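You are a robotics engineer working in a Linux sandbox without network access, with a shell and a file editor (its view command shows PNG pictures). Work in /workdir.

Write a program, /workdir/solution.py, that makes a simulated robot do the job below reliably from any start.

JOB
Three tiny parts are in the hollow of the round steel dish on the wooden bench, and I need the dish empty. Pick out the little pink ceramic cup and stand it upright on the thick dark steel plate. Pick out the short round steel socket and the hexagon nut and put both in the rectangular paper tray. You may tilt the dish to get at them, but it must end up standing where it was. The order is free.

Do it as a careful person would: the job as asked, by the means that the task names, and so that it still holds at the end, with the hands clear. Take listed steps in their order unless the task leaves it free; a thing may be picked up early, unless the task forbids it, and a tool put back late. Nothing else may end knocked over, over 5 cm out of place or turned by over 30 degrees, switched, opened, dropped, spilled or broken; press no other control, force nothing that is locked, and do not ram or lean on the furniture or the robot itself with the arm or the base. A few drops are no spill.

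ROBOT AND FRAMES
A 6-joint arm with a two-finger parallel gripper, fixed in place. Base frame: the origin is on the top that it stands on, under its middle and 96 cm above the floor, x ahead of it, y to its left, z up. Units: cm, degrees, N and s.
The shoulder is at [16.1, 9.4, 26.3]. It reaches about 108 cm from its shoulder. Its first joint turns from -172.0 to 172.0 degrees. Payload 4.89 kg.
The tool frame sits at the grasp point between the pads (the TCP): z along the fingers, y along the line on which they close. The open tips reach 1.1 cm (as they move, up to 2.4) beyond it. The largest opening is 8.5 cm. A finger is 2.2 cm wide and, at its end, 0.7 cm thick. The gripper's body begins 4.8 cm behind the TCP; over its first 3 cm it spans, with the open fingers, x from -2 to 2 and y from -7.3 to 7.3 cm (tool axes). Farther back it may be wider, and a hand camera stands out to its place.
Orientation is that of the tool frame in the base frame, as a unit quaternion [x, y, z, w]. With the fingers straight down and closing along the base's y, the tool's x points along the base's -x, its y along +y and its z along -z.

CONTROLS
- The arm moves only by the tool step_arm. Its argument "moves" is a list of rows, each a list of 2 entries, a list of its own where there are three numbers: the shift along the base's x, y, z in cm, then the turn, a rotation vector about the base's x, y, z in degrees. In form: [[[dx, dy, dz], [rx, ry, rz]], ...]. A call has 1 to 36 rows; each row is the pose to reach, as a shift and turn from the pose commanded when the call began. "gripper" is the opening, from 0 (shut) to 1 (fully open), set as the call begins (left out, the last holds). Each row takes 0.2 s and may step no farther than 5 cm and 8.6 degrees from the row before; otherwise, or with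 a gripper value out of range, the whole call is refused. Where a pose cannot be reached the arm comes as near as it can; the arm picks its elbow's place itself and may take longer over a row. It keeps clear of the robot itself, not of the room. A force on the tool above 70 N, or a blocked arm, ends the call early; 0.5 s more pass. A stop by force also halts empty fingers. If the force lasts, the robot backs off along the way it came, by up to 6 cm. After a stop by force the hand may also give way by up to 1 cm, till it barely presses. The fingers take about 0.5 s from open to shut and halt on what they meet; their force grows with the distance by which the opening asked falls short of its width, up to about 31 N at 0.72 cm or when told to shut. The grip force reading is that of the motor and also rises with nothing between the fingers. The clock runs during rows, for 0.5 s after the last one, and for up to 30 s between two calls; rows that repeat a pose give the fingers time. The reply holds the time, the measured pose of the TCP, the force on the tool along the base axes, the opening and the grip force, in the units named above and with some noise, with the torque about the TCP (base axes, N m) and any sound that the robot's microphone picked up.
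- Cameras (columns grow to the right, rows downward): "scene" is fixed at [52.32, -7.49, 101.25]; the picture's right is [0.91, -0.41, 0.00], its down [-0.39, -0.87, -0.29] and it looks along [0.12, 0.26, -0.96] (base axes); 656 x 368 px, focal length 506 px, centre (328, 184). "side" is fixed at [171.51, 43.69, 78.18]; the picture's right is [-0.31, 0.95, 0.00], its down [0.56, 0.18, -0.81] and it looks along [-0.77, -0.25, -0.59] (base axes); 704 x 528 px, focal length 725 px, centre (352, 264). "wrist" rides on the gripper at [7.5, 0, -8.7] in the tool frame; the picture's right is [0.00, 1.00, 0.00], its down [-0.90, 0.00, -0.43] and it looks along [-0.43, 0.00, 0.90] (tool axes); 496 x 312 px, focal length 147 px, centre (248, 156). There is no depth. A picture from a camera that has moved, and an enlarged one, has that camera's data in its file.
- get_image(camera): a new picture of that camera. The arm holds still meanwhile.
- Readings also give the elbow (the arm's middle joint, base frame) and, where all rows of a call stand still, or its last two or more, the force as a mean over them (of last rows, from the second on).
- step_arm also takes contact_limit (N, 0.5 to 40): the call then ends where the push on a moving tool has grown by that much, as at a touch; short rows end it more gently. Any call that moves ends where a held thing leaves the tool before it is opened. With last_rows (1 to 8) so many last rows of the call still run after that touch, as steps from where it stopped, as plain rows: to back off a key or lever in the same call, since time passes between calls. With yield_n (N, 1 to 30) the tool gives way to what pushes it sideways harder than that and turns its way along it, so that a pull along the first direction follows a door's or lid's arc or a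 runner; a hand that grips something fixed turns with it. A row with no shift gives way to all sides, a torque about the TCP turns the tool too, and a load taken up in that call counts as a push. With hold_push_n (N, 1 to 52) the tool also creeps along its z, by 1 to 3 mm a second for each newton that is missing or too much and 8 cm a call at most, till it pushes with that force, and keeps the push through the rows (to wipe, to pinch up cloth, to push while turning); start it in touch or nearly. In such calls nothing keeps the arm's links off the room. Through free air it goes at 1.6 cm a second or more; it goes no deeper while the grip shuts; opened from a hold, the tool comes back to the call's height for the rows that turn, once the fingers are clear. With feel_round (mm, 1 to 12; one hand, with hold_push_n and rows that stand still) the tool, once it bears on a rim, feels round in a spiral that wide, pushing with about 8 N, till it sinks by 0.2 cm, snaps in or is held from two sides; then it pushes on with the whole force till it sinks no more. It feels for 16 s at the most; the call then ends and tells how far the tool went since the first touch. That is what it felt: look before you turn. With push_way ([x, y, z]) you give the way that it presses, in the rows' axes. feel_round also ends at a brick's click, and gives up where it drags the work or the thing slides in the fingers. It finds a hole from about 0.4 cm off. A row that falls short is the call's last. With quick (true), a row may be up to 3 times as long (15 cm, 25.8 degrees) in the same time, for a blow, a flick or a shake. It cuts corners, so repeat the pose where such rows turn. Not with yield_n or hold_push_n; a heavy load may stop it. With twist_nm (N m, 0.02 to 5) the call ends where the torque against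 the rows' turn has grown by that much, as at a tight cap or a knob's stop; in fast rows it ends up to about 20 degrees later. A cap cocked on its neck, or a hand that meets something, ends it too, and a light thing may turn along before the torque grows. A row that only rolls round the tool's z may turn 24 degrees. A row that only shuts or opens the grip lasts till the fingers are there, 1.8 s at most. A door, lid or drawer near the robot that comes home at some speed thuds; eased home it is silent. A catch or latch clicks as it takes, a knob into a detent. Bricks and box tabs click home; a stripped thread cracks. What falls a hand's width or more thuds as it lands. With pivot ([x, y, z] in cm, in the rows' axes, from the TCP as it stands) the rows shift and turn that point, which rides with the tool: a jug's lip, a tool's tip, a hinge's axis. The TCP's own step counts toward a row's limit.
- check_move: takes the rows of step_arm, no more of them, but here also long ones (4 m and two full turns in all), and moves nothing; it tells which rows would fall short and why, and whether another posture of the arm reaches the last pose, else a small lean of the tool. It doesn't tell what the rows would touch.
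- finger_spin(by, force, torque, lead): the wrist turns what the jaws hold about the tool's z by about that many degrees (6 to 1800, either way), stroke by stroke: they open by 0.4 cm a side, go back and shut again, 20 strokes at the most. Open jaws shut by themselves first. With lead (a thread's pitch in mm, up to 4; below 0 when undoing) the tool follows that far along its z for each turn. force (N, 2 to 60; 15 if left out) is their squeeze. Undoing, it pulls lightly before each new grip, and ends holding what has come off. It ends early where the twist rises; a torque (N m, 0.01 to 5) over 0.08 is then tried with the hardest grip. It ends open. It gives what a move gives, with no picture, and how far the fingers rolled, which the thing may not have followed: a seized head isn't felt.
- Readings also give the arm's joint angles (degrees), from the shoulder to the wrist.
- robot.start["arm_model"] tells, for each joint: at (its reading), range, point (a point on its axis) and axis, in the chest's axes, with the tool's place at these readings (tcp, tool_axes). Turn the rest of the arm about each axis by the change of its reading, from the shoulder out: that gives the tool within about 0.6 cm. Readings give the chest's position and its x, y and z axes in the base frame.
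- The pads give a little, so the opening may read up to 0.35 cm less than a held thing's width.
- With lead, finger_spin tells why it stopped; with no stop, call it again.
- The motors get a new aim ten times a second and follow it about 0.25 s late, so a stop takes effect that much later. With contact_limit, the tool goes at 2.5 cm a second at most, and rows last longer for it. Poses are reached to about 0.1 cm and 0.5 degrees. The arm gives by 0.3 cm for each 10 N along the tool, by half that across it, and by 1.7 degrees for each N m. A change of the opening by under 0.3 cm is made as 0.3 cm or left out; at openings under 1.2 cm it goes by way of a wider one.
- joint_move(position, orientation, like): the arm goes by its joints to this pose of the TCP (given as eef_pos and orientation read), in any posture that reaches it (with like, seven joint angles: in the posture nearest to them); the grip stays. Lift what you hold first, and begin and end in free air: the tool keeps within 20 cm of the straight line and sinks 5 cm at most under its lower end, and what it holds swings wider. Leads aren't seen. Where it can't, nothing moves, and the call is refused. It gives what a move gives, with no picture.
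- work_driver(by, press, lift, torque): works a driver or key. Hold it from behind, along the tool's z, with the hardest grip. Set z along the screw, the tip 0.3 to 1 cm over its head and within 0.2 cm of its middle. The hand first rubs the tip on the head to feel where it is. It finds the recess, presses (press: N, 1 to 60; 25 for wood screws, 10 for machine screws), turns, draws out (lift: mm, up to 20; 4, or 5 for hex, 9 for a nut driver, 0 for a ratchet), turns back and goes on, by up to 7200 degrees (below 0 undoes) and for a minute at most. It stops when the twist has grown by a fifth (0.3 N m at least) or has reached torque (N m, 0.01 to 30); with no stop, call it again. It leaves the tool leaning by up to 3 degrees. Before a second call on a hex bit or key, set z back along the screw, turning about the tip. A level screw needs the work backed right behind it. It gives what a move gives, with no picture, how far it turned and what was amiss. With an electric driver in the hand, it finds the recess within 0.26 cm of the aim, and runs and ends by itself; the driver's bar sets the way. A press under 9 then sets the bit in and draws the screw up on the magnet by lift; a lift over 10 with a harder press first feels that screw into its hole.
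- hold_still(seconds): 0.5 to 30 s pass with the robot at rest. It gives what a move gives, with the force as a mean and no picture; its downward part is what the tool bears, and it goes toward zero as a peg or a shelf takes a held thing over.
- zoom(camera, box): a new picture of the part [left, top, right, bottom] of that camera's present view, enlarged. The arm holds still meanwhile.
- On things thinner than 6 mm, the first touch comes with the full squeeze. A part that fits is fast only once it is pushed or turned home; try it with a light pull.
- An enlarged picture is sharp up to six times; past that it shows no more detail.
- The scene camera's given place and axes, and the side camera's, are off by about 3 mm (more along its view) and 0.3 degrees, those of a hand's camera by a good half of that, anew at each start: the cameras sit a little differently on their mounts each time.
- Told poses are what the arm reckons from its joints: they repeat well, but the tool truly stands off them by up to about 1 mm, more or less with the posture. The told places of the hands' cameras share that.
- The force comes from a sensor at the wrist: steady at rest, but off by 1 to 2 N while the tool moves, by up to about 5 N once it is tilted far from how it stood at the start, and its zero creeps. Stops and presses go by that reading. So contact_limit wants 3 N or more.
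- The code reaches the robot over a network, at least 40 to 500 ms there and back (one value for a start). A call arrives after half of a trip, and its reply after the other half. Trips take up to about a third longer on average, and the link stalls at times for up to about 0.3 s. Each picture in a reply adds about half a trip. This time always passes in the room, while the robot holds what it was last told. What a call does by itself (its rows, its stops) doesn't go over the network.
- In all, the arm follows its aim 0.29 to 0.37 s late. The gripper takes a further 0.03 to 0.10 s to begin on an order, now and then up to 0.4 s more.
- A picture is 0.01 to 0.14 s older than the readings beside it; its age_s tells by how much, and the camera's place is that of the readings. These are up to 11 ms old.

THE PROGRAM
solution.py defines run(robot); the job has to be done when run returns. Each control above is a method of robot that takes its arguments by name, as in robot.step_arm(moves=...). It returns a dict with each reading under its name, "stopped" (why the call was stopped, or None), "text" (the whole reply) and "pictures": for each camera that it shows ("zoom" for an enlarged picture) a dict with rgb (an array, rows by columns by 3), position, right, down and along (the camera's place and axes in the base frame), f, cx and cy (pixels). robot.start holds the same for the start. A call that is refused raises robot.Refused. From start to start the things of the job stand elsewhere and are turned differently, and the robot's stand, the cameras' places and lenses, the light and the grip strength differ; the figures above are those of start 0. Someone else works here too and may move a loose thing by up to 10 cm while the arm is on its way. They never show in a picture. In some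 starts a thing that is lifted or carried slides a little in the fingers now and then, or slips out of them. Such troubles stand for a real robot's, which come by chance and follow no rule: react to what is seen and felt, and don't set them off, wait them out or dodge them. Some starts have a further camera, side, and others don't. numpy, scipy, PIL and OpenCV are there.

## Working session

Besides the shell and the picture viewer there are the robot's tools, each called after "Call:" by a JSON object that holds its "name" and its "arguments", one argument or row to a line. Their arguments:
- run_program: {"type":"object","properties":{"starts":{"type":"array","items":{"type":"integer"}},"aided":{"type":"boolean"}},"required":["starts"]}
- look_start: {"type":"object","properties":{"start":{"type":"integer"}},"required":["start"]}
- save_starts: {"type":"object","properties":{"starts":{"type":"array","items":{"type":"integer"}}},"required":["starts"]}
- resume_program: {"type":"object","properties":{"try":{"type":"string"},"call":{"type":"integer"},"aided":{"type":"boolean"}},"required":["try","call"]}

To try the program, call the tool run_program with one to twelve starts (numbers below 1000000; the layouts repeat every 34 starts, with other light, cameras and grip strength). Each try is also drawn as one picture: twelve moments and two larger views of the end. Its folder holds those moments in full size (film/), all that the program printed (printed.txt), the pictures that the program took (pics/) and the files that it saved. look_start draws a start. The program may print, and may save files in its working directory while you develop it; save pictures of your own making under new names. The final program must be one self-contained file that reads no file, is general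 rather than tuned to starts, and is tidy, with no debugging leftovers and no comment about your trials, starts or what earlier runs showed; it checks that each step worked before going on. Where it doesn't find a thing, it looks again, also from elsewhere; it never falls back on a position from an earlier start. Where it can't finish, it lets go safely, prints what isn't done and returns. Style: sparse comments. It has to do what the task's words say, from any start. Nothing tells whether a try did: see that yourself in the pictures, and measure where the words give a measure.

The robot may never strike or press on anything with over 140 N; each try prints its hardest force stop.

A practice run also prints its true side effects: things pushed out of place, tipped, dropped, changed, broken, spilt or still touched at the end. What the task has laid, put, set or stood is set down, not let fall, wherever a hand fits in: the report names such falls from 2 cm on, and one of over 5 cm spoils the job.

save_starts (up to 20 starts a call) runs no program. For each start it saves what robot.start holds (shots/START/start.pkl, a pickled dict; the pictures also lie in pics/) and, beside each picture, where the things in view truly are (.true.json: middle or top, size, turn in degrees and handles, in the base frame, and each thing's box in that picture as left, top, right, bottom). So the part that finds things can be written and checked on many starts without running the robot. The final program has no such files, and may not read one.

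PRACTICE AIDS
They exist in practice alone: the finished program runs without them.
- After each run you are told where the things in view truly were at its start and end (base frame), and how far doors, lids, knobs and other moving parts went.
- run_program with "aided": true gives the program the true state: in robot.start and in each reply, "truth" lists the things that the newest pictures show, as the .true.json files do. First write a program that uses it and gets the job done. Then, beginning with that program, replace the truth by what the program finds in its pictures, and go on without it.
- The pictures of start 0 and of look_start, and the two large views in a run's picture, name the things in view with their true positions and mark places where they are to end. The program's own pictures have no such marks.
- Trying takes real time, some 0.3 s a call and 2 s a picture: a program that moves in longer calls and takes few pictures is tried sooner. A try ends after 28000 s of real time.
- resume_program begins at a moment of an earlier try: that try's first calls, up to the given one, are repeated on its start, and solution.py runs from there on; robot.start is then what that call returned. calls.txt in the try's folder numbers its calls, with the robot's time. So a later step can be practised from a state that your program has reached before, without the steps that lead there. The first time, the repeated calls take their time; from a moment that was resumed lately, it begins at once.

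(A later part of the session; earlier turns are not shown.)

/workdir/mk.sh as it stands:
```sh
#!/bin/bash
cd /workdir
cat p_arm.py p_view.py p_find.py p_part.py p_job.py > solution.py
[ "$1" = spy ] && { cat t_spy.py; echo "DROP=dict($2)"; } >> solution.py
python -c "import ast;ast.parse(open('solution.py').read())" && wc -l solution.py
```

Call:
{"name": "run_program", "arguments": {
  "starts": [3422,3423,3424,3425,3426,3428,3429,3430,3431,3432]
}}

```text
start 3422: the program ran to its end; ended at 213 s after 148 calls; force stops 0; side effects: none; picture: runs/049_start3422/film.png
truly, at the start (base frame, cm): ceramic nozzle middle [72.0, 16.7, -4.2], turned 0.0 degrees; thick steel plate middle [100.4, 27.8, -7.4], turned -42.0 degrees; socket middle [78.0, 14.7, -5.2], turned 0.0 degrees; paper tray middle [63.3, 29.8, -5.5], turned 172.0 degrees; nut middle [73.0, 11.7, -6.2], turned 0.0 degrees
truly, at the end (base frame, cm): ceramic nozzle middle [96.4, 28.0, -4.4], turned 48.0 degrees; thick steel plate middle [100.4, 27.8, -7.4], turned -42.0 degrees; socket middle [62.8, 27.7, -6.2], turned 123.0 degrees; paper tray middle [63.3, 29.8, -5.5], turned 171.0 degrees; nut middle [63.5, 31.4, -7.2], turned 22.0 degrees; steel parts dish middle [75.0, 14.7, -5.9], turned 0.0 degrees
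The socket: it is not seen where it was.
Done.

start 3423: the program ran to its end; ended at 261 s after 146 calls; force stops 0; side effects: none; picture: runs/049_start3423/film.png
truly, at the start (base frame, cm): ceramic nozzle middle [43.4, -12.2, 3.8], turned -45.0 degrees; thick steel plate middle [45.5, -37.2, 0.6], turned -151.0 degrees; socket middle [46.2, -17.9, 2.8], turned -45.0 degrees; paper tray middle [30.6, 10.5, 2.5], turned 120.0 degrees; nut middle [40.5, -16.5, 1.8], turned -45.0 degrees; measuring jug middle [65.7, -43.6, 7.3], turned 135.0 degrees; bench grinder plug middle [45.1, -78.0, 22.0], turned 135.0 degrees; steel parts dish middle [44.1, -15.8, 2.1], turned -45.0 degrees
truly, at the end (base frame, cm): ceramic nozzle middle [46.7, -39.3, 3.6], turned -10.0 degrees; thick steel plate middle [45.5, -37.2, 0.6], turned -151.0 degrees; socket middle [31.6, 11.4, 1.8], turned 18.0 degrees; paper tray middle [30.6, 10.5, 2.5], turned 120.0 degrees; nut middle [29.0, 9.8, 0.8], turned 89.0 degrees; steel parts dish middle [44.1, -15.8, 2.1], turned -45.0 degrees; right fitting bench drawer middle [33.5, -12.8, -13.9], slid to 0.0 (shut 0.0, open 38.5)
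truly, parts that move: right fitting bench drawer slides from 0 (shut) to 385 (open) mm: 0 at the start, 0 to 0 on the way, 0 at the end; left fitting bench drawer slides from 0 (shut) to 385 (open) mm: 0 at the start, 0 to 0 on the way, 0 at the end
The nut: it is not seen where it was.
Done.

start 3424: the program ran to its end; ended at 232 s after 148 calls; force stops 0; side effects: none; picture: runs/049_start3424/film.png
truly, at the start (base frame, cm): ceramic nozzle middle [72.0, 13.2, -4.2], turned 0.0 degrees; thick steel plate middle [93.6, 26.2, -7.4], turned -87.0 degrees; socket middle [78.0, 11.2, -5.2], turned 0.0 degrees; paper tray middle [46.2, -7.2, -5.5], turned -74.0 degrees; nut middle [73.0, 8.2, -6.2], turned 0.0 degrees
truly, at the end (base frame, cm): ceramic nozzle middle [91.1, 26.2, -4.4], turned 49.0 degrees; thick steel plate middle [93.6, 26.2, -7.4], turned -87.0 degrees; socket middle [47.9, -6.8, -6.2], turned 6.0 degrees; paper tray middle [46.2, -7.2, -5.5], turned -74.0 degrees; nut middle [44.4, -7.8, -7.2], turned -44.0 degrees; steel parts dish middle [75.0, 11.2, -5.9], turned 0.0 degrees
The nut: it is not seen where it was.
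Done.

start 3425: the program ran to its end; ended at 245 s after 150 calls; force stops 0; side effects: none; picture: runs/049_start3425/film.png
truly, at the start (base frame, cm): ceramic nozzle middle [79.1, 17.0, -4.2], turned 0.0 degrees; thick steel plate middle [99.3, 9.7, -7.4], turned 72.0 degrees; socket middle [85.1, 15.0, -5.2], turned 0.0 degrees; paper tray middle [58.9, 22.2, -5.5], turned 36.0 degrees; nut middle [80.1, 12.0, -6.2], turned 0.0 degrees
truly, at the end (base frame, cm): ceramic nozzle middle [97.0, 10.5, -4.4], turned 37.0 degrees; thick steel plate middle [99.3, 9.7, -7.4], turned 72.0 degrees; socket middle [59.9, 20.8, -6.2], turned -35.0 degrees; paper tray middle [58.9, 22.2, -5.5], turned 36.0 degrees; nut middle [57.9, 23.5, -7.2], turned -114.0 degrees; steel parts dish middle [82.1, 15.0, -5.9], turned 0.0 degrees; right fitting bench drawer middle [82.8, 9.6, -21.9], slid to 0.0 (shut 0.0, open 38.5)
truly, parts that move: right fitting bench drawer slides from 0 (shut) to 385 (open) mm: 0 at the start, 0 to 0 on the way, 0 at the end
The socket: it is not seen where it was.
Done.

start 3426: the program ran to its end; ended at 257 s after 151 calls; force stops 0; side effects: none; picture: runs/049_start3426/film.png
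truly, at the start (base frame, cm): ceramic nozzle middle [82.1, 22.0, -4.2], turned 0.0 degrees; thick steel plate middle [105.1, 25.0, -7.4], turned 90.0 degrees; socket middle [88.1, 20.0, -5.2], turned 0.0 degrees; paper tray middle [60.2, -3.5, -5.5], turned 4.0 degrees; nut middle [83.1, 17.0, -6.2], turned 0.0 degrees
truly, at the end (base frame, cm): ceramic nozzle middle [102.7, 25.0, -4.4], turned 45.0 degrees; thick steel plate middle [105.1, 25.0, -7.4], turned 90.0 degrees; socket middle [59.8, -5.5, -6.7], turned 4.0 degrees; paper tray middle [60.2, -3.5, -5.5], turned 4.0 degrees; nut middle [60.1, -1.9, -7.2], turned 34.0 degrees; steel parts dish middle [85.1, 20.0, -5.9], turned 0.0 degrees
The socket: it slipped from the fingers.
Done.

start 3428: the program ran to its end; ended at 299 s after 212 calls; force stops 0; side effects: none; picture: runs/049_start3428/film.png
truly, at the start (base frame, cm): ceramic nozzle middle [72.0, 12.5, -4.2], turned 0.0 degrees; thick steel plate middle [103.0, 24.3, -7.4], turned 26.0 degrees; socket middle [78.0, 10.5, -5.2], turned 0.0 degrees; paper tray middle [51.3, -13.0, -5.5], turned 176.0 degrees; nut middle [73.0, 7.5, -6.2], turned 0.0 degrees
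truly, at the end (base frame, cm): ceramic nozzle middle [100.5, 25.8, -4.4], turned 33.0 degrees; thick steel plate middle [103.0, 24.3, -7.4], turned 26.0 degrees; socket middle [51.0, -11.2, -6.8], turned 176.0 degrees; paper tray middle [51.5, -13.0, -5.5], turned 176.0 degrees; nut middle [51.3, -15.2, -7.2], turned 25.0 degrees; steel parts dish middle [75.0, 10.5, -5.9], turned 0.0 degrees
The socket: it is not seen where it was.
The socket: it slipped from the fingers.
The socket: it slipped from the fingers.
Done.

start 3429: the program ran to its end; ended at 200 s after 133 calls; force stops 0; side effects: none; picture: runs/049_start3429/film.png
truly, at the start (base frame, cm): ceramic nozzle middle [41.6, -10.4, 3.8], turned -45.0 degrees; thick steel plate middle [52.8, -27.1, 0.6], turned 61.0 degrees; socket middle [44.4, -16.1, 2.8], turned -45.0 degrees; paper tray middle [28.9, 10.3, 2.5], turned 73.0 degrees; nut middle [38.8, -14.7, 1.8], turned -45.0 degrees; steel parts dish middle [42.3, -14.0, 2.1], turned -45.0 degrees
truly, at the end (base frame, cm): ceramic nozzle middle [55.2, -28.3, 3.6], turned 5.0 degrees; thick steel plate middle [52.8, -27.1, 0.6], turned 61.0 degrees; socket middle [30.3, 9.5, 1.8], turned -32.0 degrees; paper tray middle [28.9, 10.3, 2.5], turned 73.0 degrees; nut middle [27.0, 10.9, 0.8], turned -78.0 degrees; steel parts dish middle [42.3, -14.0, 2.1], turned -45.0 degrees
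Done.

start 3430: the program ran to its end; ended at 209 s after 132 calls; force stops 0; side effects: none; picture: runs/049_start3430/film.png
truly, at the start (base frame, cm): ceramic nozzle middle [22.0, -35.5, 3.8], turned -90.0 degrees; thick steel plate middle [30.3, -62.8, 0.6], turned -115.0 degrees; socket middle [20.0, -41.5, 2.8], turned -90.0 degrees; paper tray middle [23.8, -19.1, 2.5], turned 165.0 degrees; nut middle [17.0, -36.5, 1.8], turned -90.0 degrees; measuring jug middle [15.6, -73.5, 7.3], turned 90.0 degrees; steel parts dish middle [20.0, -38.5, 2.1], turned -90.0 degrees; bench grinder plug middle [-23.3, -87.0, 22.0], turned 90.0 degrees
truly, at the end (base frame, cm): ceramic nozzle middle [32.5, -63.8, 3.6], turned -36.0 degrees; thick steel plate middle [30.3, -62.8, 0.6], turned -115.0 degrees; socket middle [23.1, -20.4, 1.8], turned -121.0 degrees; paper tray middle [23.8, -19.1, 2.5], turned 165.0 degrees; nut middle [24.2, -17.3, 0.8], turned -164.0 degrees; steel parts dish middle [20.0, -38.5, 2.1], turned -90.0 degrees
Done.

start 3431: the program ran to its end; ended at 213 s after 135 calls; force stops 0; side effects: none; picture: runs/049_start3431/film.png
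truly, at the start (base frame, cm): ceramic nozzle middle [77.0, 22.0, -4.2], turned 0.0 degrees; thick steel plate middle [96.6, 22.8, -7.4], turned -73.0 degrees; socket middle [83.0, 20.0, -5.2], turned 0.0 degrees; paper tray middle [58.2, -3.4, -5.5], turned 24.0 degrees; nut middle [78.0, 17.0, -6.2], turned 0.0 degrees; steel parts dish middle [80.0, 20.0, -5.9], turned 0.0 degrees
truly, at the end (base frame, cm): ceramic nozzle middle [94.2, 21.9, -4.4], turned 44.0 degrees; thick steel plate middle [96.6, 22.8, -7.4], turned -73.0 degrees; socket middle [58.9, -5.4, -6.2], turned -76.0 degrees; paper tray middle [58.2, -3.4, -5.5], turned 24.0 degrees; nut middle [57.5, -1.8, -7.2], turned -125.0 degrees; steel parts dish middle [80.0, 20.0, -5.9], turned 0.0 degrees
Done.

start 3432: the program ran to its end; ended at 209 s after 134 calls; force stops 0; side effects: none; picture: runs/049_start3432/film.png
truly, at the start (base frame, cm): ceramic nozzle middle [72.0, 6.7, -4.2], turned 0.0 degrees; thick steel plate middle [95.1, 15.2, -7.4], turned 14.0 degrees; socket middle [78.0, 4.7, -5.2], turned 0.0 degrees; paper tray middle [66.0, -11.9, -5.5], turned -108.0 degrees; nut middle [73.0, 1.7, -6.2], turned 0.0 degrees
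truly, at the end (base frame, cm): ceramic nozzle middle [95.7, 12.8, -4.4], turned 39.0 degrees; thick steel plate middle [95.1, 15.2, -7.4], turned 14.0 degrees; socket middle [64.0, -11.7, -6.2], turned -16.0 degrees; paper tray middle [66.1, -11.8, -5.5], turned -108.0 degrees; nut middle [67.0, -14.6, -7.2], turned -79.0 degrees; steel parts dish middle [75.0, 4.7, -5.9], turned 0.0 degrees; measuring jug middle [110.0, 0.3, -0.7], turned 180.0 degrees
Done.
```

```bash
cd /workdir && md5sum solution.py final_v3.py && python - <<'E'
import glob,cv2,numpy as np
fs=sorted(glob.glob('runs/047_start3405/pics/*_zoom.png'))
fs=[f for f in fs if int(f.split('/')[-1][:3])>115]
ims=[]
for f in fs:
    im=cv2.resize(cv2.imread(f),(270,170),interpolation=cv2.INTER_AREA); cv2.putText(im,f.split('/')[-1][:3],(2,14),0,.5,(0,255,255),1); ims.append(im)
print(len(ims))
while len(ims)%7: ims.append(ims[0]*0)
cv2.imwrite('sheet3405.png',np.vstack([np.hstack(ims[i:i+7]) for i in range(0,len(ims),7)]))
E
sed -n 105,256p runs/047_start3405/calls.txt | awk '{printf "%s:%s ",$1,substr($4,1,4)}'
```

```text
a0fb6361982c51c21dfe1e87f2891d7f  solution.py
a0fb6361982c51c21dfe1e87f2891d7f  final_v3.py
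34
105:step 106:zoom 107:chec 108:step 109:zoom 110:step 111:chec 112:step 113:step 114:zoom 115:step 116:zoom 117:step 118:step 119:step 120:step 121:step 122:step 123:chec 124:step 125:zoom 126:chec 127:step 128:zoom 129:step 130:chec 131:step 132:step 133:zoom 134:step 135:zoom 136:step 137:step 138:step 139:step 140:step 141:step 142:step 143:chec 144:step 145:zoom 146:chec 147:step 148:zoom 149:step 150:chec 151:step 152:step 153:zoom 154:step 155:zoom 156:step 157:step 158:step 159:step 160:step 161:step 162:chec 163:step 164:zoom 165:chec 166:step 167:zoom 168:step 169:chec 170:step 171:step 172:zoom 173:step 174:zoom 175:step 176:step 177:step 178:step 179:step 180:step 181:chec 182:step 183:zoom 184:chec 185:step 186:zoom 187:step 188:chec 189:step 190:step 191:zoom 192:step 193:zoom 194:step 195:step 196:step 197:step 198:step 199:step 200:chec 201:step 202:zoom 203:chec 204:step 205:zoom 206:step 207:chec 208:step 209:step 210:zoom 211:step 212:zoom 213:step 214:step 215:step 216:step 217:step 218:step 219:chec 220:step 221:zoom 222:chec 223:step 224:zoom 225:step 226:chec 227:step 228:step 229:zoom 230:step 231:zoom 232:step 233:step 234:step 235:step 236:step 237:step 238:chec 239:step 240:zoom 241:chec 242:step 243:zoom 244:step 245:chec 246:step 247:step 248:zoom 249:step 250:zoom 251:step 252:step 253:step 254:step 255:step 256:step 
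```

View /workdir/sheet3405.png

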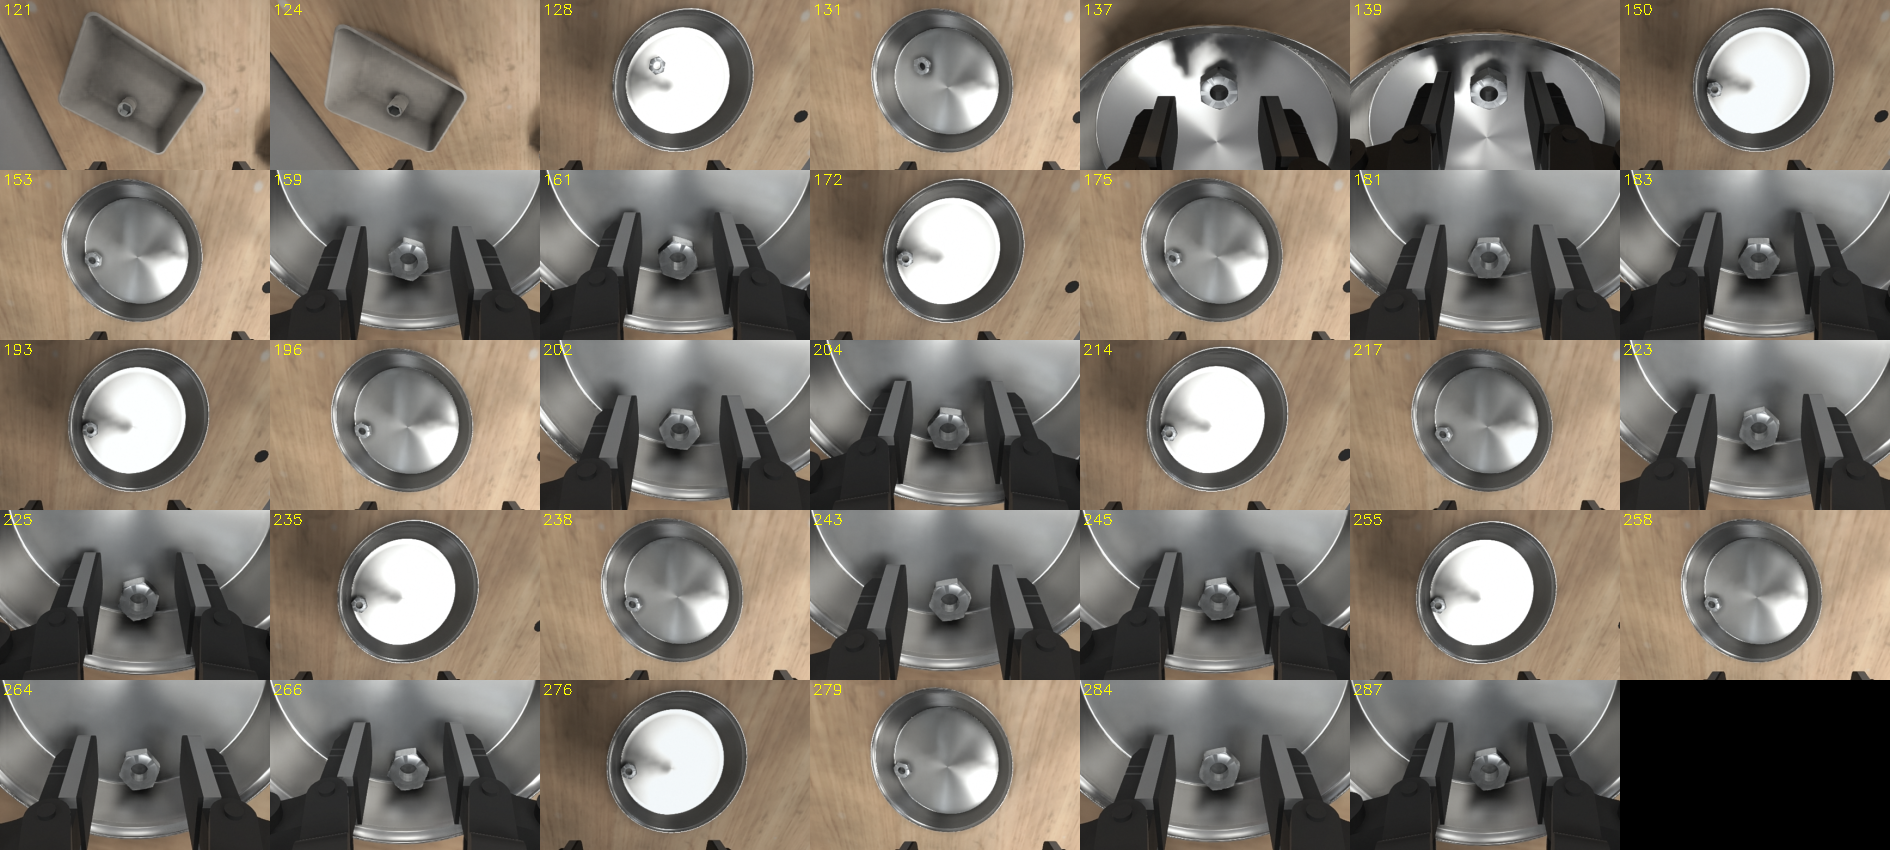

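```bash
cd /workdir && cat > stub.py <<'E'
import numpy as np
from scipy.spatial.transform import Rotation
def run(robot):
    s = robot.start
    R = Rotation.from_quat(s["orientation"]).as_matrix()
    print(s.get("eef_pos"), (Rotation.from_matrix(R * [-1, 1, -1]).as_euler("ZYX", degrees=True) * [1, -1, 1]).round(1), s.get("force"), s.get("grip_width"), s.get("stopped"))
    r = robot.get_image(camera="wrist")
    for t in r["truth"]:
        if t["name"] in ("nut", "steel parts dish"):
            print(t)
E
cp stub.py solution.py
```

```text
(no output)
```

Call:
{"name": "resume_program", "arguments": {
  "try": "047_start3405",
  "call": 153,
  "aided": true
}}

```text
start 3405: the program ran to its end; ended at 252 s after 1 calls; force stops 0; side effects: none; picture: runs/050_start3405/film.png
truly, at the start (base frame, cm): ceramic nozzle middle [77.0, 15.7, -4.2], turned 0.0 degrees; thick steel plate middle [100.6, 28.8, -7.4], turned -50.0 degrees; socket middle [83.0, 13.7, -5.2], turned 0.0 degrees; paper tray middle [68.9, -9.7, -5.5], turned 50.0 degrees; nut middle [78.0, 10.7, -6.2], turned 0.0 degrees
truly, at the end (base frame, cm): ceramic nozzle middle [98.7, 27.0, -4.4], turned 35.0 degrees; thick steel plate middle [100.6, 28.8, -7.4], turned -50.0 degrees; socket middle [70.8, -11.2, -6.2], turned 49.0 degrees; paper tray middle [68.9, -9.7, -5.5], turned 50.0 degrees; nut middle [80.9, 8.7, -6.2], turned 134.0 degrees; steel parts dish middle [80.0, 13.7, -5.9], turned 0.0 degrees; right fitting bench drawer middle [87.8, 14.6, -21.9], slid to 0.0 (shut 0.0, open 38.5); measuring jug middle [115.0, 9.3, -0.7], turned 180.0 degrees
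truly, parts that move: right fitting bench drawer slides from 0 (shut) to 385 (open) mm: 0 at the start, 0 to 0 on the way, 0 at the end
[80.7, 9.54, -1.52] [-77.2 -16.   -0.3] [0.3, 0.0, 0.9] 3.28 None
{'name': 'nut', 'centre': [80.9, 8.7, -6.2], 'size': [1.9, 1.6, 0.8], 'yaw': 134.0, 'tilt': 180, 'foot_top_z': [-6.6, -5.8]}
{'name': 'steel parts dish', 'centre': [80.0, 13.7, -5.9], 'size': [15.0, 14.6, 4.2], 'yaw': 0.0, 'tilt': 0, 'foot_top_z': [-8.0, -3.8]}
```

Call:
{"name": "resume_program", "arguments": {
  "try": "047_start3405",
  "call": 154,
  "aided": true
}}

```text
start 3405: the program ran to its end; ended at 254 s after 1 calls; force stops 0; side effects: none; picture: runs/051_start3405/film.png
truly, at the start (base frame, cm): ceramic nozzle middle [77.0, 15.7, -4.2], turned 0.0 degrees; thick steel plate middle [100.6, 28.8, -7.4], turned -50.0 degrees; socket middle [83.0, 13.7, -5.2], turned 0.0 degrees; paper tray middle [68.9, -9.7, -5.5], turned 50.0 degrees; nut middle [78.0, 10.7, -6.2], turned 0.0 degrees
truly, at the end (base frame, cm): ceramic nozzle middle [98.7, 27.0, -4.4], turned 35.0 degrees; thick steel plate middle [100.6, 28.8, -7.4], turned -50.0 degrees; socket middle [70.8, -11.2, -6.2], turned 49.0 degrees; paper tray middle [68.9, -9.7, -5.5], turned 50.0 degrees; nut middle [80.9, 8.7, -6.2], turned 134.0 degrees; steel parts dish middle [80.0, 13.7, -5.9], turned 0.0 degrees; right fitting bench drawer middle [87.8, 14.6, -21.9], slid to 0.0 (shut 0.0, open 38.5); measuring jug middle [115.0, 9.3, -0.7], turned 180.0 degrees
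truly, parts that move: right fitting bench drawer slides from 0 (shut) to 385 (open) mm: 0 at the start, 0 to 0 on the way, 0 at the end
[80.63, 9.51, -3.8] [-76.6 -16.4   0.1] [0.3, 0.2, 1.5] 3.28 None
{'name': 'nut', 'centre': [80.9, 8.7, -6.2], 'size': [1.9, 1.6, 0.8], 'yaw': 134.0, 'tilt': 180, 'foot_top_z': [-6.6, -5.8]}
{'name': 'steel parts dish', 'centre': [80.0, 13.7, -5.9], 'size': [15.0, 14.6, 4.2], 'yaw': 0.0, 'tilt': 0, 'foot_top_z': [-8.0, -3.8]}
```

Call:
{"name": "resume_program", "arguments": {
  "try": "047_start3405",
  "call": 156,
  "aided": true
}}

```text
start 3405: the program ran to its end; ended at 256 s after 1 calls; force stops 0; side effects: cup dish is still touched; picture: runs/052_start3405/film.png
truly, at the start (base frame, cm): ceramic nozzle middle [77.0, 15.7, -4.2], turned 0.0 degrees; thick steel plate middle [100.6, 28.8, -7.4], turned -50.0 degrees; socket middle [83.0, 13.7, -5.2], turned 0.0 degrees; paper tray middle [68.9, -9.7, -5.5], turned 50.0 degrees; nut middle [78.0, 10.7, -6.2], turned 0.0 degrees
truly, at the end (base frame, cm): ceramic nozzle middle [98.7, 27.0, -4.4], turned 35.0 degrees; thick steel plate middle [100.6, 28.8, -7.4], turned -50.0 degrees; socket middle [70.8, -11.2, -6.2], turned 49.0 degrees; paper tray middle [68.9, -9.7, -5.5], turned 50.0 degrees; nut middle [80.9, 8.7, -6.2], turned 134.0 degrees; steel parts dish middle [80.0, 13.7, -5.9], turned 0.0 degrees; right fitting bench drawer middle [87.8, 14.6, -21.9], slid to 0.0 (shut 0.0, open 38.5); measuring jug middle [115.0, 9.3, -0.7], turned 180.0 degrees
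truly, parts that move: right fitting bench drawer slides from 0 (shut) to 385 (open) mm: 0 at the start, 0 to 0 on the way, 0 at the end
[80.65, 9.5, -4.13] [-76.7 -16.2   0.1] [0.4, 0.7, 1.7] 3.28 stopped in row 5: the force on the tool changed by as much as was asked; the commanded pose now lies on the row's line, as far along as the tool got
{'name': 'nut', 'centre': [80.9, 8.7, -6.2], 'size': [1.9, 1.6, 0.8], 'yaw': 134.0, 'tilt': 180, 'foot_top_z': [-6.6, -5.8]}
{'name': 'steel parts dish', 'centre': [80.0, 13.7, -5.9], 'size': [15.0, 14.6, 4.2], 'yaw': 0.0, 'tilt': 0, 'foot_top_z': [-8.0, -3.8]}
```

Call:
{"name": "resume_program", "arguments": {
  "try": "047_start3405",
  "call": 158,
  "aided": true
}}

```text
start 3405: the program ran to its end; ended at 259 s after 1 calls; force stops 0; side effects: none; picture: runs/053_start3405/film.png
truly, at the start (base frame, cm): ceramic nozzle middle [77.0, 15.7, -4.2], turned 0.0 degrees; thick steel plate middle [100.6, 28.8, -7.4], turned -50.0 degrees; socket middle [83.0, 13.7, -5.2], turned 0.0 degrees; paper tray middle [68.9, -9.7, -5.5], turned 50.0 degrees; nut middle [78.0, 10.7, -6.2], turned 0.0 degrees
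truly, at the end (base frame, cm): ceramic nozzle middle [98.7, 27.0, -4.4], turned 35.0 degrees; thick steel plate middle [100.6, 28.8, -7.4], turned -50.0 degrees; socket middle [70.8, -11.2, -6.2], turned 49.0 degrees; paper tray middle [68.9, -9.7, -5.5], turned 50.0 degrees; nut middle [81.3, 8.1, -6.2], turned 131.0 degrees; steel parts dish middle [80.1, 13.2, -5.9], turned 0.0 degrees; right fitting bench drawer middle [87.8, 14.6, -21.9], slid to 0.0 (shut 0.0, open 38.5); measuring jug middle [115.0, 9.3, -0.7], turned 180.0 degrees
truly, parts that move: right fitting bench drawer slides from 0 (shut) to 385 (open) mm: 0 at the start, 0 to 0 on the way, 0 at the end
[80.65, 9.5, -3.93] [-76.7 -16.2   0.1] [0.2, 0.7, 1.0] 0.0 None
{'name': 'nut', 'centre': [81.3, 8.1, -6.2], 'size': [1.9, 1.6, 0.8], 'yaw': 131.0, 'tilt': 180, 'foot_top_z': [-6.6, -5.8]}
{'name': 'steel parts dish', 'centre': [80.1, 13.2, -5.9], 'size': [15.0, 14.6, 4.2], 'yaw': 0.0, 'tilt': 0, 'foot_top_z': [-8.0, -3.8]}
```

```bash
cd /workdir && ./mk.sh && md5sum solution.py
```

```text
1243 solution.py
a0fb6361982c51c21dfe1e87f2891d7f  solution.py
```

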